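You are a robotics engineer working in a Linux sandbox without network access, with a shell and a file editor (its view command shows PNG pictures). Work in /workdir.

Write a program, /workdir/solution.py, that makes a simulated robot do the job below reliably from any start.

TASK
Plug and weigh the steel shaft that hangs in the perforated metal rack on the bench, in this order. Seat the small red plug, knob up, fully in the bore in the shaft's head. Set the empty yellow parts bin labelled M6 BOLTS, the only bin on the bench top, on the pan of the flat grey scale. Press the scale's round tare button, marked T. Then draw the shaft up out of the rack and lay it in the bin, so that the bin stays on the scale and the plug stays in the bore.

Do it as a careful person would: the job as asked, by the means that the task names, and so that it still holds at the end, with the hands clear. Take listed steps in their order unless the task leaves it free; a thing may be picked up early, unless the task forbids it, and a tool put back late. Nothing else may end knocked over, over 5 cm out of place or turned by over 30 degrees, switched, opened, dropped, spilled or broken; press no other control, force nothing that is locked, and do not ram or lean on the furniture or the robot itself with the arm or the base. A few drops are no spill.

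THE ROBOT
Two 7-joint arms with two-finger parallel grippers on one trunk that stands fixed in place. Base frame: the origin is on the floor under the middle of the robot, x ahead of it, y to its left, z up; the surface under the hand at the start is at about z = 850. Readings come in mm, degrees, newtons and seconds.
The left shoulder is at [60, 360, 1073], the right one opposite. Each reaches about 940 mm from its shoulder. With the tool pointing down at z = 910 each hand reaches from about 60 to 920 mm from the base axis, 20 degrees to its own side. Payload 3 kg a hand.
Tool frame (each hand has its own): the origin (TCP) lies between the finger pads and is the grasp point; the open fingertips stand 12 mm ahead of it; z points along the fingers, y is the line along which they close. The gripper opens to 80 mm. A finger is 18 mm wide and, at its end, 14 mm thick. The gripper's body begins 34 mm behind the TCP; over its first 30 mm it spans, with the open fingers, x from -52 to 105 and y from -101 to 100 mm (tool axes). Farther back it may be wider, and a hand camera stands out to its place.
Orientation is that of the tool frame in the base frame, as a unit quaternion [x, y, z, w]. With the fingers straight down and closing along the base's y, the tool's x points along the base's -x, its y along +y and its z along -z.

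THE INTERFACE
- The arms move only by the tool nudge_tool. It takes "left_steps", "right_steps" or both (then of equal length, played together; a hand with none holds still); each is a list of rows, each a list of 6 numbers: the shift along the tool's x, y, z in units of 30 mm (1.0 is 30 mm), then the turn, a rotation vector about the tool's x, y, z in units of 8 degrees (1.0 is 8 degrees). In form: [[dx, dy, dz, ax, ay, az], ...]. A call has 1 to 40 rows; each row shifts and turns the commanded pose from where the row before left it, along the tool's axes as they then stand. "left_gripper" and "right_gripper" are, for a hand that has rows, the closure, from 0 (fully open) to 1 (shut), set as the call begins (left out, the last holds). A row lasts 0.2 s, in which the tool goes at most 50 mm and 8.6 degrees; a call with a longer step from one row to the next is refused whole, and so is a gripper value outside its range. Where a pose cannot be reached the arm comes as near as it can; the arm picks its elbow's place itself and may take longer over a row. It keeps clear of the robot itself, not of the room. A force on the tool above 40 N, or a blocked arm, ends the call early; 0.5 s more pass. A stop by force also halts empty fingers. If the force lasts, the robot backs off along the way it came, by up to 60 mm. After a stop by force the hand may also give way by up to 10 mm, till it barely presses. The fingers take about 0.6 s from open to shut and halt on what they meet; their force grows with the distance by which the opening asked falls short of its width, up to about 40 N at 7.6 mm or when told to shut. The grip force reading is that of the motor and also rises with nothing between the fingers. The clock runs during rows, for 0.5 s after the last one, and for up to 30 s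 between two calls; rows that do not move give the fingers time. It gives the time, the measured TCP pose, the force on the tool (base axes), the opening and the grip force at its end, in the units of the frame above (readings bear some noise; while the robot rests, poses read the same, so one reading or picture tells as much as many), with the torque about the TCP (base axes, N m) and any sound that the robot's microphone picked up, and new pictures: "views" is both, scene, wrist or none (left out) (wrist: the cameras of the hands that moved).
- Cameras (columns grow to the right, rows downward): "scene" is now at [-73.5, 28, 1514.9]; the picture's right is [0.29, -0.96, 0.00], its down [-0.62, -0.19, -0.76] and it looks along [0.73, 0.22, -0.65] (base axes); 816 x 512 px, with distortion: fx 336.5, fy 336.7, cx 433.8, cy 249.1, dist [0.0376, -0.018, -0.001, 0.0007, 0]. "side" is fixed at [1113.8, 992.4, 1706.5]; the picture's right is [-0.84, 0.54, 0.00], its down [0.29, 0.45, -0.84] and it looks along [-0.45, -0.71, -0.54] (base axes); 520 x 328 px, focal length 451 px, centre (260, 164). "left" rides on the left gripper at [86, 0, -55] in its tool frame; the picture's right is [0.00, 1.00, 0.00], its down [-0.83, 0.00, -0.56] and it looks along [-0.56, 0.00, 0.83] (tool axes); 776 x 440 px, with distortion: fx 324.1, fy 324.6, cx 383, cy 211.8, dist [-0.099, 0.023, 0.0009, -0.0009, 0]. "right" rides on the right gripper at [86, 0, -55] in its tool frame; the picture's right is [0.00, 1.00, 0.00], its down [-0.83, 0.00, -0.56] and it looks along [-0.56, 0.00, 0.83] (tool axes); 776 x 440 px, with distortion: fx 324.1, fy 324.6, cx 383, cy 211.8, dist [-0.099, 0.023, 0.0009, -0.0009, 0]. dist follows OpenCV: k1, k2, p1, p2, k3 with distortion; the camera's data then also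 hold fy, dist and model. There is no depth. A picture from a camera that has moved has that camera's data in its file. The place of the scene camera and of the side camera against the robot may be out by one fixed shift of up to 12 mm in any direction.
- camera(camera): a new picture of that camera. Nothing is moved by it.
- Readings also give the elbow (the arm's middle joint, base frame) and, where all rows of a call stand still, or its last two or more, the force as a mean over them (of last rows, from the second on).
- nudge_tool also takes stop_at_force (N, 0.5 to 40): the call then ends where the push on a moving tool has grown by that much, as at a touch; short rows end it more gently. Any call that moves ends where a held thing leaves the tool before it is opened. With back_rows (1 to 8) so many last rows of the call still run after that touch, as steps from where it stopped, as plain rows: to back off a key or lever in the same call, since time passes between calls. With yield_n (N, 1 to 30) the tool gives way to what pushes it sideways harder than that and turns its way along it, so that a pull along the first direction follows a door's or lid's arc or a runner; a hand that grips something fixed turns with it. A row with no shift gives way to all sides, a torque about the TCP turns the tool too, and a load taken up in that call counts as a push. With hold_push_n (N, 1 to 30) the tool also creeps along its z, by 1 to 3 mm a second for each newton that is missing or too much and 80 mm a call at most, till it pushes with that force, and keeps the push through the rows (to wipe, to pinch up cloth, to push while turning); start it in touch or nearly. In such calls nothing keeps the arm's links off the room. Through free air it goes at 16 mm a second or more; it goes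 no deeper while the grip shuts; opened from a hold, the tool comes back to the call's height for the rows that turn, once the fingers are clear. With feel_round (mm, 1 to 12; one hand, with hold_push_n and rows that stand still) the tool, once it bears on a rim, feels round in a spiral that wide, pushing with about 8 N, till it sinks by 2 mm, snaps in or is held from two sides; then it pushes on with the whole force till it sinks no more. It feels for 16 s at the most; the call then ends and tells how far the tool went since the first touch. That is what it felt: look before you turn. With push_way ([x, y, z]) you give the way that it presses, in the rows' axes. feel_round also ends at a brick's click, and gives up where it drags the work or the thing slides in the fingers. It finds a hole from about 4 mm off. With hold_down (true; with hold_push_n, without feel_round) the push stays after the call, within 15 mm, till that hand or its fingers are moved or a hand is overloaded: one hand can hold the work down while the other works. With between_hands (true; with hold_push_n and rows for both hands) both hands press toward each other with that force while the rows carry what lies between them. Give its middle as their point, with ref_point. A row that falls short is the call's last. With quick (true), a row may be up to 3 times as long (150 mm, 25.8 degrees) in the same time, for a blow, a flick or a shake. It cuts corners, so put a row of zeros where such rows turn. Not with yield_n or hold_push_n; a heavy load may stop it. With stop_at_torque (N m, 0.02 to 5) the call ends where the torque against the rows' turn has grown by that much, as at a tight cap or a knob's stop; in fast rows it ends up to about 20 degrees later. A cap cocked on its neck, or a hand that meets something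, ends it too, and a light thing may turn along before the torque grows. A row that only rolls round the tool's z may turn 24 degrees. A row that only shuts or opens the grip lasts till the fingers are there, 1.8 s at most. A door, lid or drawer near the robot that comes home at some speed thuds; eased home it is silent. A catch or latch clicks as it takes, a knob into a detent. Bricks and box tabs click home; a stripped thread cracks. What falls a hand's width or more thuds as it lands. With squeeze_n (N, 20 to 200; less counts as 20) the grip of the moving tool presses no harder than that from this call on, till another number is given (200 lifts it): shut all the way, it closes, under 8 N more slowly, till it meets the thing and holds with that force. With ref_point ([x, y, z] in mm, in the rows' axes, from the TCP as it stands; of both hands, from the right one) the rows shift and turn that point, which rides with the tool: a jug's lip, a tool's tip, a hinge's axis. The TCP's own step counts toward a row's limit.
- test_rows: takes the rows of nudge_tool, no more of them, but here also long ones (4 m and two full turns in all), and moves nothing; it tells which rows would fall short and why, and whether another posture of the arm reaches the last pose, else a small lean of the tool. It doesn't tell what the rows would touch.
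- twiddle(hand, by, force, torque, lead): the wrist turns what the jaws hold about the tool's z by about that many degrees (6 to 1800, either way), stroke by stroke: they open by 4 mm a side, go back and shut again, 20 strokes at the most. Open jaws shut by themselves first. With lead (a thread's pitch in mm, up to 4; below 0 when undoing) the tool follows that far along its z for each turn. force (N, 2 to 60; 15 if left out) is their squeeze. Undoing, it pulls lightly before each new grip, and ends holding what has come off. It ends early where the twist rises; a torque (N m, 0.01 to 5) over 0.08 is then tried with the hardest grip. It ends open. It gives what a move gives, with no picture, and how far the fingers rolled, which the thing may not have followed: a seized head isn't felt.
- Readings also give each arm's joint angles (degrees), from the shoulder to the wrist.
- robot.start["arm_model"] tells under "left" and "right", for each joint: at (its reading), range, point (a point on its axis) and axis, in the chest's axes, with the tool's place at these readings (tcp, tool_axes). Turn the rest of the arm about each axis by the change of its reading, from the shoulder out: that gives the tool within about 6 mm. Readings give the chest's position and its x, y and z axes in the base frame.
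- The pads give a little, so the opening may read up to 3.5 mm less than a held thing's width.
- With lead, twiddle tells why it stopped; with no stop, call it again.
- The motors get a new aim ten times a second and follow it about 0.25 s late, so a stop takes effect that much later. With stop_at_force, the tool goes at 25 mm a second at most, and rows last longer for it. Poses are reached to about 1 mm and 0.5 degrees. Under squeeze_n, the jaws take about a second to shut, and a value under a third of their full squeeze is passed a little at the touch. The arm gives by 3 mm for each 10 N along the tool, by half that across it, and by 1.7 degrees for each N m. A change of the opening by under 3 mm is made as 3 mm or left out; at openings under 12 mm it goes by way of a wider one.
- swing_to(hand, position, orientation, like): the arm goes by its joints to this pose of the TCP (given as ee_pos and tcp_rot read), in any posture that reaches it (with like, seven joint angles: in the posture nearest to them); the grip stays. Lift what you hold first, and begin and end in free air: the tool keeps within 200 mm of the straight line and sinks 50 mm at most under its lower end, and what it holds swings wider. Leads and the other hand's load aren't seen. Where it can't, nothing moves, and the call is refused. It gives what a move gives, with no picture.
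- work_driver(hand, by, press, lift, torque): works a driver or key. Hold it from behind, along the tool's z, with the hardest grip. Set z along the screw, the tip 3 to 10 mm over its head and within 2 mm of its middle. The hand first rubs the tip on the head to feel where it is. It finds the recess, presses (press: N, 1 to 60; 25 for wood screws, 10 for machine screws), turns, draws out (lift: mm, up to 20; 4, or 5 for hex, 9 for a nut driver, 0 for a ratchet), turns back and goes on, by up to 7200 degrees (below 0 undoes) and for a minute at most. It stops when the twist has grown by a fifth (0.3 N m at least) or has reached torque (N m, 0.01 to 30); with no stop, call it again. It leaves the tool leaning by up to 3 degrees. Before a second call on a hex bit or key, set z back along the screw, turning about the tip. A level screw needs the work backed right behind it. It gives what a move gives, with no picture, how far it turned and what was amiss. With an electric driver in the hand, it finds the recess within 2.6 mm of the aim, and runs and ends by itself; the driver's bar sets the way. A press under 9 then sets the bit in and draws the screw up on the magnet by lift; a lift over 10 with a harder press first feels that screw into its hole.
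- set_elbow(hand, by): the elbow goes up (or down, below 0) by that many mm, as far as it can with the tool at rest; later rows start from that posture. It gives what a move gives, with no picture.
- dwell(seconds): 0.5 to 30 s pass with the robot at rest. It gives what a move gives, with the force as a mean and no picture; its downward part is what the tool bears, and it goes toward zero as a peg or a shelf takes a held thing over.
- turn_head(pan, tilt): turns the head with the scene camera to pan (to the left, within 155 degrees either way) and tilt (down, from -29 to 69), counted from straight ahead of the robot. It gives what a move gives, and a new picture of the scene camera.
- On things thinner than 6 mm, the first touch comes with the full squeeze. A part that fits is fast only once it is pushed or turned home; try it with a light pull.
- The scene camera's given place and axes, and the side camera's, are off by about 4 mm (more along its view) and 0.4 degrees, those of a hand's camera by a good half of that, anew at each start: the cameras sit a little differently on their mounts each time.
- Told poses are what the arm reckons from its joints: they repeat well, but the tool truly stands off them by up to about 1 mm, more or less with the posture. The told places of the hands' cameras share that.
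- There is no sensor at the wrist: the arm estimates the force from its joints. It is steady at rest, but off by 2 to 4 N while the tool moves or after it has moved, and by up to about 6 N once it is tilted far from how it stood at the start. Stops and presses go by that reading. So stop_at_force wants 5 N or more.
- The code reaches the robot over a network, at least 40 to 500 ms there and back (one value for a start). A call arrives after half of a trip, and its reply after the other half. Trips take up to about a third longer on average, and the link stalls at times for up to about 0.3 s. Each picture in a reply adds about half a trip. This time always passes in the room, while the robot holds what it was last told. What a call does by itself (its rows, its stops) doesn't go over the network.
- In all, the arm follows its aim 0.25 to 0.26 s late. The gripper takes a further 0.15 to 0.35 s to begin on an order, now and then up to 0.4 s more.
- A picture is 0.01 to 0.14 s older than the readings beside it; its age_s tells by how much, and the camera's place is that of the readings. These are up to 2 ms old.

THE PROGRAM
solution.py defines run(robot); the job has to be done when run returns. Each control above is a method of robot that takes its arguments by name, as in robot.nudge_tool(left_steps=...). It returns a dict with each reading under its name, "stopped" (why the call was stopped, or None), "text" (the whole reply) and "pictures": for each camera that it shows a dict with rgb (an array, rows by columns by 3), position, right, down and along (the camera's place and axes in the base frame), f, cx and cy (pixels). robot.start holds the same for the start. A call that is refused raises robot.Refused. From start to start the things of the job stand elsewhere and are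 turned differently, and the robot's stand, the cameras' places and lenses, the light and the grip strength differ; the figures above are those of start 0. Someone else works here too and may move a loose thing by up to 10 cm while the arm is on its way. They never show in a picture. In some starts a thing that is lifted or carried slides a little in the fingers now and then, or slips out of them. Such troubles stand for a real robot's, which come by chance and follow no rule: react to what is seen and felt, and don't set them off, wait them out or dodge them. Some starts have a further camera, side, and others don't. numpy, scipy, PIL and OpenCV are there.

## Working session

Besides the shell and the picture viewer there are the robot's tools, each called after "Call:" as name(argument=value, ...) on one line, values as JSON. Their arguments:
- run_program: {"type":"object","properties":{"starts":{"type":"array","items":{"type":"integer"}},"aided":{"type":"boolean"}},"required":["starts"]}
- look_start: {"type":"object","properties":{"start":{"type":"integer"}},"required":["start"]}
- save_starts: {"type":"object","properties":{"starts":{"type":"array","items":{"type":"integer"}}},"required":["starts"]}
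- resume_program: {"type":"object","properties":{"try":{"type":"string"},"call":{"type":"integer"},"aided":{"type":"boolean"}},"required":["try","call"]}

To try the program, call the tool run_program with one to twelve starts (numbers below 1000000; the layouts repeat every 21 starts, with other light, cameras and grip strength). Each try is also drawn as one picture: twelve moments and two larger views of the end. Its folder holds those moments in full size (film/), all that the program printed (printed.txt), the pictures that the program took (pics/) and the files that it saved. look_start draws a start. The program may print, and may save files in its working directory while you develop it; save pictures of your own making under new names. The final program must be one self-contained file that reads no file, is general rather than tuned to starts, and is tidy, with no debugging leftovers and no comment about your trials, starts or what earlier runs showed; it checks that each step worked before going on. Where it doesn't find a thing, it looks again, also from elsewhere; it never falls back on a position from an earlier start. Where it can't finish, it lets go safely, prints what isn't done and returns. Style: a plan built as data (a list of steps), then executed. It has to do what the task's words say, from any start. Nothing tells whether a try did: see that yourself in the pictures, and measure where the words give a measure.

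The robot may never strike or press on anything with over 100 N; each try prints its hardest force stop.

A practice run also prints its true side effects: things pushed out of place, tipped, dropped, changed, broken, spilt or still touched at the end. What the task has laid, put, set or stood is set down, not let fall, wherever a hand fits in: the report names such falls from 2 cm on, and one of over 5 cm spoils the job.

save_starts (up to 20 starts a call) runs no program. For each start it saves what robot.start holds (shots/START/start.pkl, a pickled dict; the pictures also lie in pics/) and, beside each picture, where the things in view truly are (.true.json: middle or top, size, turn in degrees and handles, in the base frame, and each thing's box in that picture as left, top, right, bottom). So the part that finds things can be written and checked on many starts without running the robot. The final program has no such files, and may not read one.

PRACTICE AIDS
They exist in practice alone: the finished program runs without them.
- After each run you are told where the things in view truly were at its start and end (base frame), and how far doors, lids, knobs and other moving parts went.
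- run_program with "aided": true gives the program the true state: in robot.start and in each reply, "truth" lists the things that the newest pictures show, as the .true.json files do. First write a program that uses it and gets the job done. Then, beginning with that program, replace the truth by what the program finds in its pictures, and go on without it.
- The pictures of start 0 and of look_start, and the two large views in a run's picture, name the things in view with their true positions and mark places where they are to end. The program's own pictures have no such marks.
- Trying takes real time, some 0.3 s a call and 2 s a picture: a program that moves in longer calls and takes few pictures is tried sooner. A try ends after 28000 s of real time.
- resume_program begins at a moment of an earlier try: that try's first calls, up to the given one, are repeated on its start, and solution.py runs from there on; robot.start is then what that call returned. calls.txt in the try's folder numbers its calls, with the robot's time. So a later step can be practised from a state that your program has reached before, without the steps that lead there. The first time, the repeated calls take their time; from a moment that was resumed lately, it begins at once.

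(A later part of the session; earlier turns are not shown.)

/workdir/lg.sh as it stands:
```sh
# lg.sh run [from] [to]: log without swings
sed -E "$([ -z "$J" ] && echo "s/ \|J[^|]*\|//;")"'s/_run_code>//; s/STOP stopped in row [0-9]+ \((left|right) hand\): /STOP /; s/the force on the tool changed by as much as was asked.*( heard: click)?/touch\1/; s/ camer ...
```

Call:
run_program(starts=[3012,3023,3024,3025,3026,3027,3028,3029,3030,3031,3032,3033])

```text
start 3012: the program ran to its end; ended at 244 s after 131 calls; force stops 0; side effects: none; picture: runs/056_start3012/film.png
truly, at the start (base frame, mm): red bore plug middle [335.0, -274.0, 867.0], turned 65.0 degrees; shaft bore at A4 top [550.0, 232.0, 999.0], turned -90.0 degrees; yellow parts bin middle [357.0, 329.0, 893.0], turned -163.0 degrees; kitchen scale pan top [373.0, 20.0, 868.0], turned -90.0 degrees; kitchen scale tare button middle [269.0, -35.0, 869.0], slid to -0.0 (shut 0.0, open 2.0); steel shaft middle [550.0, 232.0, 948.0], turned -16.0 degrees; clamp wedge bolt middle [720.0, 590.0, 1138.0], slid to 0.0 (shut 0.0, open 72.0); red sealing clamp middle [791.0, 700.0, 1232.0], turned to 100.0 degrees (shut 0.0, open 100.0)
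truly, at the end (base frame, mm): red bore plug middle [368.0, 103.0, 899.0], turned 168.0 degrees; shaft bore at A4 top [368.0, 62.0, 895.0], turned -12.0 degrees; yellow parts bin middle [380.0, 18.0, 911.0], turned 179.0 degrees; kitchen scale pan top [373.0, 20.0, 868.0], turned -90.0 degrees; kitchen scale tare button middle [269.0, -35.0, 869.0], slid to -0.0 (shut 0.0, open 2.0); steel shaft middle [368.0, 12.0, 890.0], turned 1.0 degrees
truly, parts that move: kitchen scale tare button slides from 0 (shut) to 2 (open) mm: -0 at the start, -0 to 1.7 on the way, -0 at the end; clamp wedge bolt slides from 0 (shut) to 72 (open) mm: 0 at the start, 0 to 0 on the way, 0 at the end; red sealing clamp turns from 0 (shut) to 100 (open) degrees: 100 at the start, 100 to 100 on the way, 100 at the end; right bench drawer slides from 0 (shut) to 340 (open) mm: 0 at the start, 0 to 0 on the way, 0 at the end; left bench drawer slides from 0 (shut) to 340 (open) mm: 0 at the start, 0 to 0 on the way, 0 at the end
set the bin on the scale: the fingers have no good hold of the bin
Done.

start 3023: the program ran to its end; ended at 213 s after 107 calls; force stops 0; side effects: none; picture: runs/056_start3023/film.png
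truly, at the start (base frame, mm): red bore plug middle [565.0, -291.0, 867.0], turned 41.0 degrees; shaft bore at A4 top [800.0, 82.0, 999.0], turned -90.0 degrees; yellow parts bin middle [605.0, 248.0, 893.0], turned 79.0 degrees; kitchen scale pan top [623.0, -130.0, 868.0], turned -90.0 degrees; kitchen scale tare button middle [519.0, -185.0, 869.0], slid to -0.0 (shut 0.0, open 2.0); steel shaft middle [800.0, 82.0, 948.0], turned -16.0 degrees; kitchen scale middle [605.0, -130.0, 859.0], turned -90.0 degrees
truly, at the end (base frame, mm): red bore plug middle [621.0, -208.0, 899.0], turned -13.0 degrees; shaft bore at A4 top [622.0, -168.0, 895.0], turned 178.0 degrees; yellow parts bin middle [631.0, -124.0, 911.0], turned 2.0 degrees; kitchen scale pan top [623.0, -130.0, 868.0], turned -90.0 degrees; kitchen scale tare button middle [519.0, -185.0, 869.0], slid to -0.0 (shut 0.0, open 2.0); steel shaft middle [624.0, -117.0, 890.0], turned -155.0 degrees
truly, parts that move: kitchen scale tare button slides from 0 (shut) to 2 (open) mm: -0 at the start, -0 to 1.6 on the way, -0 at the end; clamp wedge bolt slides from 0 (shut) to 72 (open) mm: 0 at the start, 0 to 0 on the way, 0 at the end; right bench drawer slides from 0 (shut) to 340 (open) mm: 0 at the start, 0 to 0 on the way, 0 at the end; leak tester start button slides from 0 (shut) to 4 (open) mm: -0 at the start, -0 to -0 on the way, -0 at the end; left bench drawer slides from 0 (shut) to 340 (open) mm: 0 at the start, 0 to 0 on the way, 0 at the end
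Done.

start 3024: the program ran to its end; ended at 205 s after 106 calls; force stops 0; side effects: none; picture: runs/056_start3024/film.png
truly, at the start (base frame, mm): red bore plug middle [637.0, -281.0, 867.0], turned -26.0 degrees; shaft bore at A4 top [800.0, 182.0, 999.0], turned -90.0 degrees; yellow parts bin middle [603.0, 329.0, 893.0], turned 172.0 degrees; kitchen scale pan top [623.0, -30.0, 868.0], turned -90.0 degrees; kitchen scale tare button middle [519.0, -85.0, 869.0], slid to -0.0 (shut 0.0, open 2.0); steel shaft middle [800.0, 182.0, 948.0], turned -16.0 degrees
truly, at the end (base frame, mm): red bore plug middle [630.0, 55.0, 899.0], turned 4.0 degrees; shaft bore at A4 top [630.0, 15.0, 895.0], turned -4.0 degrees; yellow parts bin middle [628.0, -42.0, 911.0], turned 179.0 degrees; kitchen scale pan top [623.0, -30.0, 868.0], turned -90.0 degrees; kitchen scale tare button middle [519.0, -85.0, 869.0], slid to -0.0 (shut 0.0, open 2.0); steel shaft middle [631.0, -36.0, 890.0], turned 4.0 degrees
truly, parts that move: kitchen scale tare button slides from 0 (shut) to 2 (open) mm: -0 at the start, -0 to 1.6 on the way, -0 at the end; clamp wedge bolt slides from 0 (shut) to 72 (open) mm: 0 at the start, 0 to 0 on the way, 0 at the end; right bench drawer slides from 0 (shut) to 340 (open) mm: 0 at the start, 0 to 0 on the way, 0 at the end; left bench drawer slides from 0 (shut) to 340 (open) mm: 0 at the start, 0 to 0 on the way, 0 at the end; leak tester start button slides from 0 (shut) to 4 (open) mm: -0 at the start, -0 to -0 on the way, -0 at the end
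Done.

start 3025: the program ran to its end; ended at 183 s after 97 calls; force stops 0; side effects: none; picture: runs/056_start3025/film.png
truly, at the start (base frame, mm): red bore plug middle [459.0, -862.0, 867.0], turned 50.0 degrees; shaft bore at A4 top [550.0, -368.0, 999.0], turned -90.0 degrees; yellow parts bin middle [350.0, -124.0, 893.0], turned -71.0 degrees; kitchen scale pan top [373.0, -580.0, 868.0], turned -90.0 degrees; kitchen scale tare button middle [269.0, -635.0, 869.0], slid to -0.0 (shut 0.0, open 2.0); steel shaft middle [550.0, -368.0, 948.0], turned -16.0 degrees; clamp wedge bolt middle [720.0, -10.0, 1138.0], slid to 0.0 (shut 0.0, open 72.0); red sealing clamp middle [791.0, 100.0, 1232.0], turned to 100.0 degrees (shut 0.0, open 100.0); leak tester start button middle [510.0, 128.0, 886.0], slid to -0.0 (shut 0.0, open 4.0); leak tester power switch middle [507.0, 177.0, 879.0], turned to 0.0 degrees (shut 0.0, open 90.0); laser marker door middle [590.0, 359.0, 1061.0], turned to 0.0 degrees (shut 0.0, open 115.0)
truly, at the end (base frame, mm): red bore plug middle [372.0, -493.0, 899.0], turned -177.0 degrees; shaft bore at A4 top [372.0, -534.0, 895.0], turned -2.0 degrees; yellow parts bin middle [376.0, -582.0, 911.0], turned 180.0 degrees; kitchen scale pan top [373.0, -580.0, 868.0], turned -90.0 degrees; kitchen scale tare button middle [269.0, -635.0, 869.0], slid to -0.0 (shut 0.0, open 2.0); steel shaft middle [372.0, -584.0, 889.0], turned 9.0 degrees
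truly, parts that move: kitchen scale tare button slides from 0 (shut) to 2 (open) mm: -0 at the start, -0 to 1.7 on the way, -0 at the end; clamp wedge bolt slides from 0 (shut) to 72 (open) mm: 0 at the start, 0 to 0 on the way, 0 at the end; red sealing clamp turns from 0 (shut) to 100 (open) degrees: 100 at the start, 100 to 100 on the way, 100 at the end; leak tester start button slides from 0 (shut) to 4 (open) mm: -0 at the start, -0 to -0 on the way, -0 at the end; leak tester power switch turns from 0 (shut) to 90 (open) degrees: 0 at the start, 0 to 0 on the way, 0 at the end; laser marker door turns from 0 (shut) to 115 (open) degrees: 0 at the start, 0 to 0 on the way, 0 at the end; right bench drawer slides from 0 (shut) to 340 (open) mm: 0 at the start, 0 to 0 on the way, 0 at the end; left bench drawer slides from 0 (shut) to 340 (open) mm: 0 at the start, 0 to 0 on the way, 0 at the end
Done.

start 3026: the program ran to its end; ended at 200 s after 106 calls; force stops 0; side effects: none; picture: runs/056_start3026/film.png
truly, at the start (base frame, mm): red bore plug middle [495.0, -231.0, 867.0], turned 2.0 degrees; shaft bore at A4 top [650.0, 232.0, 999.0], turned -90.0 degrees; yellow parts bin middle [454.0, 274.0, 893.0], turned -3.0 degrees; kitchen scale pan top [473.0, 20.0, 868.0], turned -90.0 degrees; kitchen scale tare button middle [369.0, -35.0, 869.0], slid to -0.0 (shut 0.0, open 2.0); steel shaft middle [650.0, 232.0, 948.0], turned -16.0 degrees; kitchen scale middle [455.0, 20.0, 859.0], turned -90.0 degrees; steel parts dish middle [810.0, -300.0, 871.0], turned -90.0 degrees
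truly, at the end (base frame, mm): red bore plug middle [476.0, -64.0, 899.0], turned 0.0 degrees; shaft bore at A4 top [476.0, -23.0, 895.0], turned -179.0 degrees; yellow parts bin middle [476.0, 29.0, 911.0], turned 3.0 degrees; kitchen scale pan top [473.0, 20.0, 868.0], turned -90.0 degrees; kitchen scale tare button middle [369.0, -35.0, 869.0], slid to -0.0 (shut 0.0, open 2.0); steel shaft middle [475.0, 28.0, 890.0], turned -153.0 degrees
truly, parts that move: kitchen scale tare button slides from 0 (shut) to 2 (open) mm: -0 at the start, -0 to 1.6 on the way, -0 at the end; clamp wedge bolt slides from 0 (shut) to 72 (open) mm: 0 at the start, 0 to 0 on the way, 0 at the end; right bench drawer slides from 0 (shut) to 340 (open) mm: 0 at the start, 0 to 0 on the way, 0 at the end; left bench drawer slides from 0 (shut) to 340 (open) mm: 0 at the start, 0 to 0 on the way, 0 at the end
Done.

start 3027: the program ran to its end; ended at 236 s after 120 calls; force stops 0; side effects: none; picture: runs/056_start3027/film.png
truly, at the start (base frame, mm): red bore plug middle [509.0, -323.0, 867.0], turned -33.0 degrees; shaft bore at A4 top [700.0, 282.0, 999.0], turned -90.0 degrees; yellow parts bin middle [523.0, 392.0, 893.0], turned 25.0 degrees; kitchen scale pan top [523.0, 70.0, 868.0], turned -90.0 degrees; kitchen scale tare button middle [419.0, 15.0, 869.0], slid to -0.0 (shut 0.0, open 2.0); steel shaft middle [700.0, 282.0, 948.0], turned -16.0 degrees; clamp wedge bolt middle [870.0, 640.0, 1138.0], slid to 0.0 (shut 0.0, open 72.0); kitchen scale middle [505.0, 70.0, 859.0], turned -90.0 degrees
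truly, at the end (base frame, mm): red bore plug middle [529.0, -13.0, 899.0], turned -174.0 degrees; shaft bore at A4 top [528.0, 28.0, 895.0], turned 177.0 degrees; yellow parts bin middle [525.0, 79.0, 911.0], turned 3.0 degrees; kitchen scale pan top [523.0, 70.0, 868.0], turned -90.0 degrees; kitchen scale tare button middle [419.0, 15.0, 869.0], slid to -0.0 (shut 0.0, open 2.0); steel shaft middle [527.0, 79.0, 890.0], turned -175.0 degrees
truly, parts that move: kitchen scale tare button slides from 0 (shut) to 2 (open) mm: -0 at the start, -0 to 1.7 on the way, -0 at the end; clamp wedge bolt slides from 0 (shut) to 72 (open) mm: 0 at the start, 0 to 0 on the way, 0 at the end; right bench drawer slides from 0 (shut) to 340 (open) mm: 0 at the start, 0 to 0 on the way, 0 at the end; left bench drawer slides from 0 (shut) to 340 (open) mm: 0 at the start, 0 to 0 on the way, 0 at the end
lay the shaft in the bin: the fingers have no good hold of the shaft
Done.

start 3028: the program ran to its end; ended at 305 s after 134 calls; force stops 0; side effects: none; picture: runs/056_start3028/film.png
truly, at the start (base frame, mm): red bore plug middle [766.0, -382.0, 867.0], turned -24.0 degrees; shaft bore at A4 top [900.0, 182.0, 999.0], turned -90.0 degrees; yellow parts bin middle [663.0, 310.0, 893.0], turned 5.0 degrees; kitchen scale pan top [723.0, -30.0, 868.0], turned -90.0 degrees; kitchen scale tare button middle [619.0, -85.0, 869.0], slid to -0.0 (shut 0.0, open 2.0); steel shaft middle [900.0, 182.0, 948.0], turned -16.0 degrees; kitchen scale middle [705.0, -30.0, 859.0], turned -90.0 degrees
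truly, at the end (base frame, mm): red bore plug middle [722.0, 57.0, 900.0], turned 132.0 degrees; shaft bore at A4 top [722.0, 16.0, 895.0], turned -1.0 degrees; yellow parts bin middle [728.0, -28.0, 911.0], turned 180.0 degrees; kitchen scale pan top [723.0, -30.0, 868.0], turned -90.0 degrees; kitchen scale tare button middle [619.0, -85.0, 869.0], slid to -0.0 (shut 0.0, open 2.0); steel shaft middle [723.0, -35.0, 889.0], turned 10.0 degrees
truly, parts that move: kitchen scale tare button slides from 0 (shut) to 2 (open) mm: -0 at the start, -0 to 1.8 on the way, -0 at the end; right bench drawer slides from 0 (shut) to 340 (open) mm: 0 at the start, 0 to 0 on the way, 0 at the end; clamp wedge bolt slides from 0 (shut) to 72 (open) mm: 0 at the start, 0 to 0 on the way, 0 at the end; left bench drawer slides from 0 (shut) to 340 (open) mm: 0 at the start, 0 to 0 on the way, 0 at the end; leak tester start button slides from 0 (shut) to 4 (open) mm: -0 at the start, -0 to -0 on the way, -0 at the end; leak tester power switch turns from 0 (shut) to 90 (open) degrees: 0 at the start, 0 to 0 on the way, 0 at the end
Done.

start 3029: the program ran to its end; ended at 222 s after 113 calls; force stops 0; side effects: none; picture: runs/056_start3029/film.png
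truly, at the start (base frame, mm): red bore plug middle [418.0, -255.0, 867.0], turned -40.0 degrees; shaft bore at A4 top [600.0, 82.0, 999.0], turned -90.0 degrees; yellow parts bin middle [418.0, 252.0, 893.0], turned -150.0 degrees; kitchen scale pan top [423.0, -130.0, 868.0], turned -90.0 degrees; kitchen scale tare button middle [319.0, -185.0, 869.0], slid to -0.0 (shut 0.0, open 2.0); steel shaft middle [600.0, 82.0, 948.0], turned -16.0 degrees; clamp wedge bolt middle [770.0, 440.0, 1138.0], slid to 0.0 (shut 0.0, open 72.0)
truly, at the end (base frame, mm): red bore plug middle [425.0, -44.0, 899.0], turned 1.0 degrees; shaft bore at A4 top [425.0, -84.0, 895.0], turned -2.0 degrees; yellow parts bin middle [428.0, -132.0, 911.0], turned 178.0 degrees; kitchen scale pan top [423.0, -130.0, 868.0], turned -90.0 degrees; kitchen scale tare button middle [319.0, -185.0, 869.0], slid to -0.0 (shut 0.0, open 2.0); steel shaft middle [425.0, -135.0, 889.0], turned 9.0 degrees
truly, parts that move: kitchen scale tare button slides from 0 (shut) to 2 (open) mm: -0 at the start, -0 to 1.5 on the way, -0 at the end; clamp wedge bolt slides from 0 (shut) to 72 (open) mm: 0 at the start, 0 to 0 on the way, 0 at the end; right bench drawer slides from 0 (shut) to 340 (open) mm: 0 at the start, 0 to 0 on the way, 0 at the end; leak tester start button slides from 0 (shut) to 4 (open) mm: -0 at the start, -0 to -0 on the way, -0 at the end; left bench drawer slides from 0 (shut) to 340 (open) mm: 0 at the start, 0 to 0 on the way, 0 at the end
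Done.

start 3030: the program ran to its end; ended at 195 s after 101 calls; force stops 0; side effects: none; picture: runs/056_start3030/film.png
truly, at the start (base frame, mm): red bore plug middle [561.0, -355.0, 867.0], turned -44.0 degrees; shaft bore at A4 top [800.0, 182.0, 999.0], turned -90.0 degrees; yellow parts bin middle [575.0, 433.0, 893.0], turned 103.0 degrees; kitchen scale pan top [623.0, -30.0, 868.0], turned -90.0 degrees; kitchen scale tare button middle [519.0, -85.0, 869.0], slid to -0.0 (shut 0.0, open 2.0); steel shaft middle [800.0, 182.0, 948.0], turned -16.0 degrees
truly, at the end (base frame, mm): red bore plug middle [621.0, 55.0, 899.0], turned 13.0 degrees; shaft bore at A4 top [622.0, 15.0, 895.0], turned 1.0 degrees; yellow parts bin middle [625.0, -32.0, 911.0], turned 179.0 degrees; kitchen scale pan top [623.0, -30.0, 868.0], turned -90.0 degrees; kitchen scale tare button middle [519.0, -85.0, 869.0], slid to -0.0 (shut 0.0, open 2.0); steel shaft middle [623.0, -36.0, 890.0], turned 28.0 degrees
truly, parts that move: kitchen scale tare button slides from 0 (shut) to 2 (open) mm: -0 at the start, -0 to 1.6 on the way, -0 at the end; clamp wedge bolt slides from 0 (shut) to 72 (open) mm: 0 at the start, 0 to 0 on the way, 0 at the end; right bench drawer slides from 0 (shut) to 340 (open) mm: 0 at the start, 0 to 0 on the way, 0 at the end; leak tester start button slides from 0 (shut) to 4 (open) mm: -0 at the start, -0 to -0 on the way, -0 at the end; leak tester power switch turns from 0 (shut) to 90 (open) degrees: 0 at the start, 0 to 0 on the way, 0 at the end; left bench drawer slides from 0 (shut) to 340 (open) mm: 0 at the start, 0 to 0 on the way, 0 at the end
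Done.

start 3031: the program ran to its end; ended at 611 s after 516 calls; force stops 0; side effects: none; picture: runs/056_start3031/film.png
truly, at the start (base frame, mm): red bore plug middle [768.0, -379.0, 867.0], turned 122.0 degrees; shaft bore at A4 top [900.0, 182.0, 999.0], turned -90.0 degrees; yellow parts bin middle [716.0, 215.0, 893.0], turned -19.0 degrees; kitchen scale pan top [723.0, -30.0, 868.0], turned -90.0 degrees; kitchen scale tare button middle [619.0, -85.0, 869.0], slid to -0.0 (shut 0.0, open 2.0); steel shaft middle [900.0, 182.0, 948.0], turned -16.0 degrees
truly, at the end (base frame, mm): red bore plug middle [905.0, 183.0, 1050.0], turned 140.0 degrees; shaft bore at A4 top [900.0, 182.0, 999.0], turned -90.0 degrees; yellow parts bin middle [716.0, 215.0, 893.0], turned -19.0 degrees; kitchen scale pan top [723.0, -30.0, 868.0], turned -90.0 degrees; kitchen scale tare button middle [619.0, -85.0, 869.0], slid to -0.0 (shut 0.0, open 2.0); steel shaft middle [900.0, 182.0, 948.0], turned -16.0 degrees
truly, parts that move: kitchen scale tare button slides from 0 (shut) to 2 (open) mm: -0 at the start, -0 to -0 on the way, -0 at the end; clamp wedge bolt slides from 0 (shut) to 72 (open) mm: 0 at the start, 0 to 0 on the way, 0 at the end; right bench drawer slides from 0 (shut) to 340 (open) mm: 0 at the start, 0 to 0 on the way, 0 at the end
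seat the plug in the shaft's bore: the fingers have no good hold of the plug
seat the plug in the shaft's bore: the fingers have no good hold of the plug
seat the plug in the shaft's bore: the plug is not where it was
seat the plug in the shaft's bore: the fingers have no good hold of the plug
seat the plug in the shaft's bore: the plug is not where it was
seat the plug in the shaft's bore: the fingers have no good hold of the plug
seat the plug in the shaft's bore: the plug is not where it was
seat the plug in the shaft's bore: the plug is not where it was
seat the plug in the shaft's bore: the fingers have no good hold of the plug
seat the plug in the shaft's bore: the plug is not where it was
seat the plug in the shaft's bore: the plug is not where it was
seat the plug in the shaft's bore: the fingers have no good hold of the plug
seat the plug in the shaft's bore: the plug is not where it was
seat the plug in the shaft's bore: the plug is not where it was
seat the plug in the shaft's bore: the fingers have no good hold of the plug
seat the plug in the shaft's bore: the plug is not where it was
seat the plug in the shaft's bore: the plug is not where it was
seat the plug in the shaft's bore: the fingers have no good hold of the plug
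seat the plug in the shaft's bore: the plug is not where it was
Not done: seat the plug in the shaft's bore; set the bin on the scale; press the tare button; lay the shaft in the bin

start 3032: the program ran to its end; ended at 231 s after 115 calls; force stops 0; side effects: none; picture: runs/056_start3032/film.png
truly, at the start (base frame, mm): red bore plug middle [506.0, -214.0, 867.0], turned -104.0 degrees; shaft bore at A4 top [800.0, 282.0, 999.0], turned -90.0 degrees; yellow parts bin middle [609.0, 309.0, 893.0], turned -152.0 degrees; kitchen scale pan top [623.0, 70.0, 868.0], turned -90.0 degrees; kitchen scale tare button middle [519.0, 15.0, 869.0], slid to -0.0 (shut 0.0, open 2.0); steel shaft middle [800.0, 282.0, 948.0], turned -16.0 degrees
truly, at the end (base frame, mm): red bore plug middle [623.0, 156.0, 899.0], turned -4.0 degrees; shaft bore at A4 top [623.0, 116.0, 895.0], turned -1.0 degrees; yellow parts bin middle [626.0, 68.0, 911.0], turned 179.0 degrees; kitchen scale pan top [623.0, 70.0, 868.0], turned -90.0 degrees; kitchen scale tare button middle [519.0, 15.0, 869.0], slid to -0.0 (shut 0.0, open 2.0); steel shaft middle [624.0, 65.0, 889.0], turned 10.0 degrees
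truly, parts that move: kitchen scale tare button slides from 0 (shut) to 2 (open) mm: -0 at the start, -0 to 1.6 on the way, -0 at the end; clamp wedge bolt slides from 0 (shut) to 72 (open) mm: 0 at the start, 0 to 0 on the way, 0 at the end; right bench drawer slides from 0 (shut) to 340 (open) mm: 0 at the start, 0 to 0 on the way, 0 at the end
lay the shaft in the bin: the fingers have no good hold of the shaft
Done.

start 3033: the program ran to its end; ended at 198 s after 109 calls; force stops 0; side effects: none; picture: runs/056_start3033/film.png
truly, at the start (base frame, mm): red bore plug middle [335.0, -274.0, 867.0], turned 65.0 degrees; shaft bore at A4 top [550.0, 232.0, 999.0], turned -90.0 degrees; yellow parts bin middle [357.0, 329.0, 893.0], turned -163.0 degrees; kitchen scale pan top [373.0, 20.0, 868.0], turned -90.0 degrees; kitchen scale tare button middle [269.0, -35.0, 869.0], slid to -0.0 (shut 0.0, open 2.0); steel shaft middle [550.0, 232.0, 948.0], turned -16.0 degrees; clamp wedge bolt middle [720.0, 590.0, 1138.0], slid to 0.0 (shut 0.0, open 72.0); red sealing clamp middle [791.0, 700.0, 1232.0], turned to 100.0 degrees (shut 0.0, open 100.0); kitchen scale middle [355.0, 20.0, 859.0], turned -90.0 degrees; leak tester start button middle [510.0, 728.0, 886.0], slid to -0.0 (shut 0.0, open 4.0)
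truly, at the end (base frame, mm): red bore plug middle [366.0, 103.0, 900.0], turned 159.0 degrees; shaft bore at A4 top [368.0, 63.0, 895.0], turned -22.0 degrees; yellow parts bin middle [384.0, 19.0, 911.0], turned -179.0 degrees; kitchen scale pan top [373.0, 20.0, 868.0], turned -90.0 degrees; kitchen scale tare button middle [269.0, -35.0, 869.0], slid to -0.0 (shut 0.0, open 2.0); steel shaft middle [370.0, 12.0, 889.0], turned 3.0 degrees
truly, parts that move: kitchen scale tare button slides from 0 (shut) to 2 (open) mm: -0 at the start, -0 to 1.7 on the way, -0 at the end; clamp wedge bolt slides from 0 (shut) to 72 (open) mm: 0 at the start, 0 to 0 on the way, 0 at the end; red sealing clamp turns from 0 (shut) to 100 (open) degrees: 100 at the start, 100 to 100 on the way, 100 at the end; leak tester start button slides from 0 (shut) to 4 (open) mm: -0 at the start, -0 to -0 on the way, -0 at the end; right bench drawer slides from 0 (shut) to 340 (open) mm: 0 at the start, 0 to 0 on the way, 0 at the end; left bench drawer slides from 0 (shut) to 340 (open) mm: 0 at the start, 0 to 0 on the way, 0 at the end
Done.
```

```bash
cd /workdir && ls runs | tail -15 && sh lg.sh 056_start3031 | head -150
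```

```text
055_start17
055_start3012
055_start3014
056_start3012
056_start3023
056_start3024
056_start3025
056_start3026
056_start3027
056_start3028
056_start3029
056_start3030
056_start3031
056_start3032
056_start3033
  3 t=6 survey>overview>head_picture turn_head {'pan': -8.9, 'tilt': 37.9}
        share 0.28/0.2
      find_rack -> [1043.  228.  990.] yaw 0.0 (0.4s)
      find_scale -> None (1.5s)
  5 t=12 search>views>picture 'left'}
      find_scale -> [721.2 -35.4 868. ] yaw 0.0 (2.3s)
        share 0.88/0.65
      find_bin -> [722.  218.5 850. ] yaw -108.8 (0.2s)
  7 t=18 view_bore>inspect>picture 'left'}
      find_bore -> [ 897.9  183.  1038. ] yaw 0.0 (0.1s)
  9 t=21 close_up>inspect>picture 'left'}
      find_scale -> [721.2 -27.6 868. ] yaw 1.0 (0.8s)
      text_width -> 28.0 (0.0s)
 14 t=31 close_up>inspect>picture 'right'}
      find_loose_plug -> [ 766.2 -376.8  850. ] yaw 0.0 (0.1s)
      choose(168) -> None (0.7s)
      choose(168) -> None (0.7s)
      choose(392) -> ('right', 21, 'hold=-180/150@[ 0.   0.  35.9] pick=-26 goal=pan put=27 lean=0 steep=0 slant=0') (1.7s)
 16 t=36 hover_over_plug>begin>can_follow test ok
 17 t=38 approach_plug>hover_over_plug>move r [ 766.8 -377.   920.3] F[-0.4 -1.5  0.7] g50.0
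 18 t=38 approach_plug>hover_over_plug>picture 'right'}
      find_loose_plug -> [ 766.1 -376.8  850. ] yaw 0.0 (0.1s)
 19 t=39 seat_plug>take_plug>move r [ 765.7 -377.2  910.7] F[ 1.3 -0.1 -0.5] g50.0
 20 t=40 seat_plug>take_plug>move r [ 765.7 -377.4  911.6] F[ 1.1 -1.  -1.6] g50.0
 21 t=42 seat_plug>take_plug>feel r [ 766.6 -377.1  886.1] F[ 0.6 -1.2  0.1] g50.0
 22 t=44 take_plug>grasp>grip r [ 766.6 -377.1  886.1] F[ 0.9 -1.2  0.1] g10.8
 23 t=47 seat_plug>carry>move r [722.  -26.9 934. ] F[-1.1 -1.3 -3.1] g10.8
 24 t=51 seat_plug>settle>feel r [721.6 -27.4 904.9] F[-0.8 -1.6 -1.1] g10.8 STOP touch
 25 t=52 seat_plug>settle>feel r [721.7 -27.4 904.8] F[-0.3 -1.2 -0.7] g10.8 STOP touch
 26 t=54 seat_plug>release>grip r [721.7 -27.4 904.8] F[-0.2 -1.2 -1.4] g49.7
 27 t=56 attempt>seat_plug>rise r [722.5 -26.7 934.7] F[-1.1 -0.8 -2.2] g49.7
 28 t=57 attempt>seat_plug>move r [ 720.8  -27.4 1003.3] F[-1.1 -1.1 -1.8] g49.7
 30 t=59 close_up>inspect>picture 'right'}
      find_loose_plug -> [721.7 -26.6 868. ] yaw 0.0 (0.1s)
 32 t=62 close_up>inspect>picture 'right'}
        share 0.95/0.65
      find_bin -> [714.8 212.6 850. ] yaw -109.6 (0.1s)
      choose(168) -> ('left', 17, 'hold=-180/135@[ 0.   0.  35.8] pick=50 goal=bore put=13 lean=0 steep=0 slant=0') (0.9s)
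      choose(168) -> ('left', 17, 'hold=-180/135@[ 0.   0.  35.8] pick=50 goal=bore put=13 lean=0 steep=0 slant=0') (0.8s)
 37 t=75 sight_bore>begin>can_follow test ok
 38 t=77 approach_plug>sight_bore>move l [ 897.8  183.3 1086.8] F[ 0.4  0.4 -1.4] g79.9
 39 t=77 approach_plug>sight_bore>picture 'left'}
      find_bore -> [ 898.1  182.9 1038. ] yaw 0.0 (0.0s)
 40 t=78 approach_plug>sight_bore>rise l [ 897.5  183.8 1157.3] F[ 0.7  0.1 -0.1] g79.9
 43 t=82 hover_over_plug>begin>can_follow test ok
 44 t=84 approach_plug>hover_over_plug>move l [722.4 -26.3 937.8] F[ 0.5  1.5 -1.6] g50.0
 45 t=84 approach_plug>hover_over_plug>picture 'left'}
      find_loose_plug -> [720.5 -27.2 868. ] yaw 0.0 (0.1s)
 46 t=85 seat_plug>take_plug>move l [720.3 -27.1 929.3] F[ 0.5  0.7 -0.9] g50.0
 47 t=87 seat_plug>take_plug>feel l [720.3 -27.5 904. ] F[ 0.6  0.5 -0.5] g50.0
 48 t=89 take_plug>grasp>grip l [720.2 -27.5 904. ] F[ 0.5  0.8 -0.5] g10.5
 49 t=92 seat_plug>carry>move l [ 898.9  182.2 1088.2] F[ 0.6  0.  -0.3] g10.5
 50 t=94 seat_plug>insert_plug>rise l [ 898.9  181.3 1118.4] F[-0.5 -0.1 -0.9] g10.5
 51 t=94 seat_plug>insert_plug>picture 'left'}
        share 0.76/0.4
      find_held_plug -> [ 899.7  183.4 1082.5] yaw 12.9 lean 0.4 (0.2s)
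 52 t=95 insert_plug>carry>move l [ 896.4  185.5 1084.7] F[ 0.1  0.5 -0.8] g0.0 STOP the held thing left the tool; the commanded pose is now the measured one
!!! seat the plug in the shaft's bore: the fingers have no good hold of the plug
 53 t=96 attempt>make_safe>rise l [ 896.8  185.6 1098.2] F[0.9 0.5 0.3] g0.0
 56 t=102 views>overview>head_picture turn_head {'pan': -8.9, 'tilt': 37.9}
 59 t=107 close_up>inspect>picture 'left'}
        share 0.96/0.64
      find_plug_on_shaft -> [ 903.6  184.  1036.4] yaw 2.7 lean 36.9 (0.2s)
      choose(224) -> ('left', 17, 'hold=-180/135@[ 0.   0.  35.8] pick=38 goal=bore put=13 lean=0 steep=1 slant=0') (0.5s)
 61 t=109 sight_bore>begin>can_follow test ok
 62 t=110 approach_plug>sight_bore>move l [ 898.2  183.9 1087.2] F[ 0.8  1.8 -1.2] g79.9
 63 t=110 approach_plug>sight_bore>picture 'left'}
      find_bore -> None (0.0s)
 64 t=112 approach_plug>sight_bore>rise l [ 898.4  184.2 1157.1] F[ 1.1  0.5 -1.2] g79.9
 66 t=115 hover_over_plug>begin>can_follow test ok
 67 t=116 approach_plug>hover_over_plug>move l [ 882.8  178.2 1098.4] F[ 0.3  1.2 -1. ] g50.0
 68 t=116 approach_plug>hover_over_plug>picture 'left'}
        share 0.96/0.64
      find_plug_on_shaft -> [ 901.6  183.5 1036.4] yaw 3.3 lean 37.0 (0.5s)
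 69 t=118 seat_plug>take_plug>move l [ 881.   177.8 1090.6] F[ 1.2  1.6 -2. ] g50.0
 70 t=120 seat_plug>take_plug>feel l [ 881.3  177.1 1065.2] F[-0.5  0.3 -1.1] g50.0
 71 t=122 take_plug>grasp>grip l [ 881.3  177.2 1065.1] F[-0.4 -0.1 -1.6] g10.5
 72 t=125 seat_plug>carry>move l [ 897.8  183.1 1087.4] F[-0.3  0.4  0. ] g10.5
 73 t=126 seat_plug>insert_plug>rise l [ 897.8  183.3 1117.6] F[ 0.5  0.9 -1.3] g10.5
 74 t=126 seat_plug>insert_plug>picture 'left'}
        share 0.68/0.4
      find_held_plug -> [ 897.5  186.1 1081.3] yaw 13.4 lean 0.7 (0.2s)
 75 t=128 insert_plug>carry>move l [ 897.5  184.  1087. ] F[-0.2  1.6 -1.3] g0.0 STOP the held thing left the tool; the commanded pose is now the measured one
!!! seat the plug in the shaft's bore: the fingers have no good hold of the plug
 76 t=129 attempt>make_safe>rise l [ 897.5  183.9 1097.7] F[-0.5  1.1 -1.2] g0.0
 79 t=134 views>overview>head_picture turn_head {'pan': -8.9, 'tilt': 37.9}
 82 t=140 close_up>inspect>picture 'left'}
        share 0.96/0.64
      find_plug_on_shaft -> [ 894.9  181.9 1035.7] yaw 1.6 lean 28.9 (0.2s)
      choose(224) -> ('left', 10, 'hold=-180/120@[ 0.   0.  34.8] pick=-12 goal=bore put=-12 lean=0 steep=1 slant=0') (0.3s)
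 84 t=143 sight_bore>begin>can_follow test ok
 85 t=144 approach_plug>sight_bore>move l [ 897.6  183.  1086.8] F[-1.   0.5 -0.1] g79.9
 86 t=144 approach_plug>sight_bore>picture 'left'}
      find_bore -> None (0.0s)
 87 t=145 approach_plug>sight_bore>rise l [ 898.   182.4 1156.1] F[ 0.6 -0.1  0.4] g79.9
 89 t=148 hover_over_plug>begin>can_follow test ok
 90 t=149 approach_plug>hover_over_plug>move l [ 911.4  185.8 1100.3] F[-0.2  0.9  0.5] g50.0
 91 t=149 approach_plug>hover_over_plug>picture 'left'}
        share 0.98/0.64
      find_plug_on_shaft -> [ 904.6  185.3 1021.5] yaw 0.0 (0.4s)
 92 t=151 seat_plug>approach_plug>rise l [ 910.7  186.3 1166.7] F[ 0.5 -0.1 -0.2] g50.0
      choose(168) -> ('left', 19, 'hold=-180/135@[ 0.   0.  35.8] pick=-12 goal=bore put=-12 lean=0 steep=1 slant=0') (0.5s)
 94 t=153 sight_bore>begin>can_follow test ok
 95 t=154 approach_plug>sight_bore>move l [ 897.7  182.2 1087.1] F[ 0.3 -0.2  0. ] g79.9
 96 t=154 approach_plug>sight_bore>picture 'left'}
      find_bore -> None (0.0s)
 97 t=156 approach_plug>sight_bore>rise l [ 897.5  182.3 1157.2] F[-0.3  0.3 -0.1] g79.9
 99 t=157 hover_over_plug>begin>can_follow test ok
100 t=158 approach_plug>hover_over_plug>move l [ 904.8  185.  1091.5] F[-0.7  0.4 -0.3] g50.0
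101 t=158 approach_plug>hover_over_plug>picture 'left'}
        share 0.94/0.64
      find_plug_on_shaft -> [ 895.5  181.9 1035.7] yaw 2.4 lean 29.5 (0.3s)
102 t=160 seat_plug>approach_plug>rise l [ 904.4  185.7 1157.3] F[-0.5 -0.3 -0.1] g50.0
!!! seat the plug in the shaft's bore: the plug is not where it was
104 t=162 close_up>inspect>picture 'left'}
        share 0.96/0.64
      find_plug_on_shaft -> [ 895.5  183.1 1035.7] yaw 1.4 lean 29.2 (0.3s)
      choose(224) -> ('left', 6, 'hold=-180/120@[ 0.   0.  34.8] pick=-12 goal=bore put=-12 lean=0 steep=1 slant=0') (0.6s)
106 t=165 sight_bore>begin>can_follow test ok
107 t=166 approach_plug>sight_bore>move l [ 898.   183.  1086.4] F[-0.2  1.  -0.6] g79.9
108 t=166 approach_plug>sight_bore>picture 'left'}
      find_bore -> None (0.0s)
109 t=168 approach_plug>sight_bore>rise l [ 898.1  182.9 1155.7] F[ 1.2 -0.1 -0.3] g79.9
111 t=170 hover_over_plug>begin>can_follow test ok
112 t=171 approach_plug>hover_over_plug>move l [ 912.   186.6 1100.6] F[-0.7 -0.2 -0.2] g50.0
113 t=171 approach_plug>hover_over_plug>picture 'left'}
        share 0.96/0.64
      find_plug_on_shaft -> [ 904.9  185.5 1021.5] yaw 0.0 (0.4s)
114 t=173 seat_plug>approach_plug>rise l [ 911.5  186.5 1166.3] F[-1.1 -0.4 -0.2] g50.0
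      choose(168) -> ('left', 19, 'hold=-180/135@[ 0.   0.  35.8] pick=13 goal=bore put=-12 lean=0 steep=1 slant=0') (0.6s)
116 t=176 sight_bore>begin>can_follow test ok
117 t=177 approach_plug>sight_bore>move l [ 898.7  182.6 1086.8] F[ 0.2 -0.2  0.4] g79.9
118 t=177 approach_plug>sight_bore>picture 'left'}
      find_bore -> None (0.0s)
119 t=178 approach_plug>sight_bore>rise l [ 898.6  183.4 1156.9] F[ 0.4 -0.2 -0.9] g79.9
121 t=180 hover_over_plug>begin>can_follow test ok
122 t=181 approach_plug>hover_over_plug>move l [ 904.9  185.  1091.4] F[ 0.   1.  -2.8] g50.0
123 t=181 approach_plug>hover_over_plug>picture 'left'}
        share 0.93/0.64
      find_plug_on_shaft -> [ 902.   184.2 1021.5] yaw 0.0 (0.2s)
124 t=183 approach_plug>hover_over_plug>move l [ 902.   184.6 1091.7] F[ 0.8  0.6 -1.5] g50.0
125 t=183 approach_plug>hover_over_plug>picture 'left'}
        share 0.91/0.64
      find_plug_on_shaft -> [ 902.   183.9 1021.5] yaw 0.0 (0.2s)
126 t=184 seat_plug>take_plug>move l [ 901.9  183.8 1082.5] F[1.8 1.2 0.1] g50.0
127 t=186 seat_plug>take_plug>feel l [ 901.8  183.8 1056.7] F[ 0.   0.4 -0.6] g50.0
128 t=188 take_plug>grasp>grip l [ 901.8  184.  1057. ] F[ 0.7  0.8 -0.4] g32.7
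!!! seat the plug in the shaft's bore: the fingers have no good hold of the plug
129 t=190 make_safe>still_holds>grip l [ 901.8  184.  1057. ] F[ 0.8  0.7 -0.5] g32.7
130 t=191 attempt>make_safe l [ 901.8  184.  1057. ] F[ 0.6  0.8 -0.5] g32.7
```

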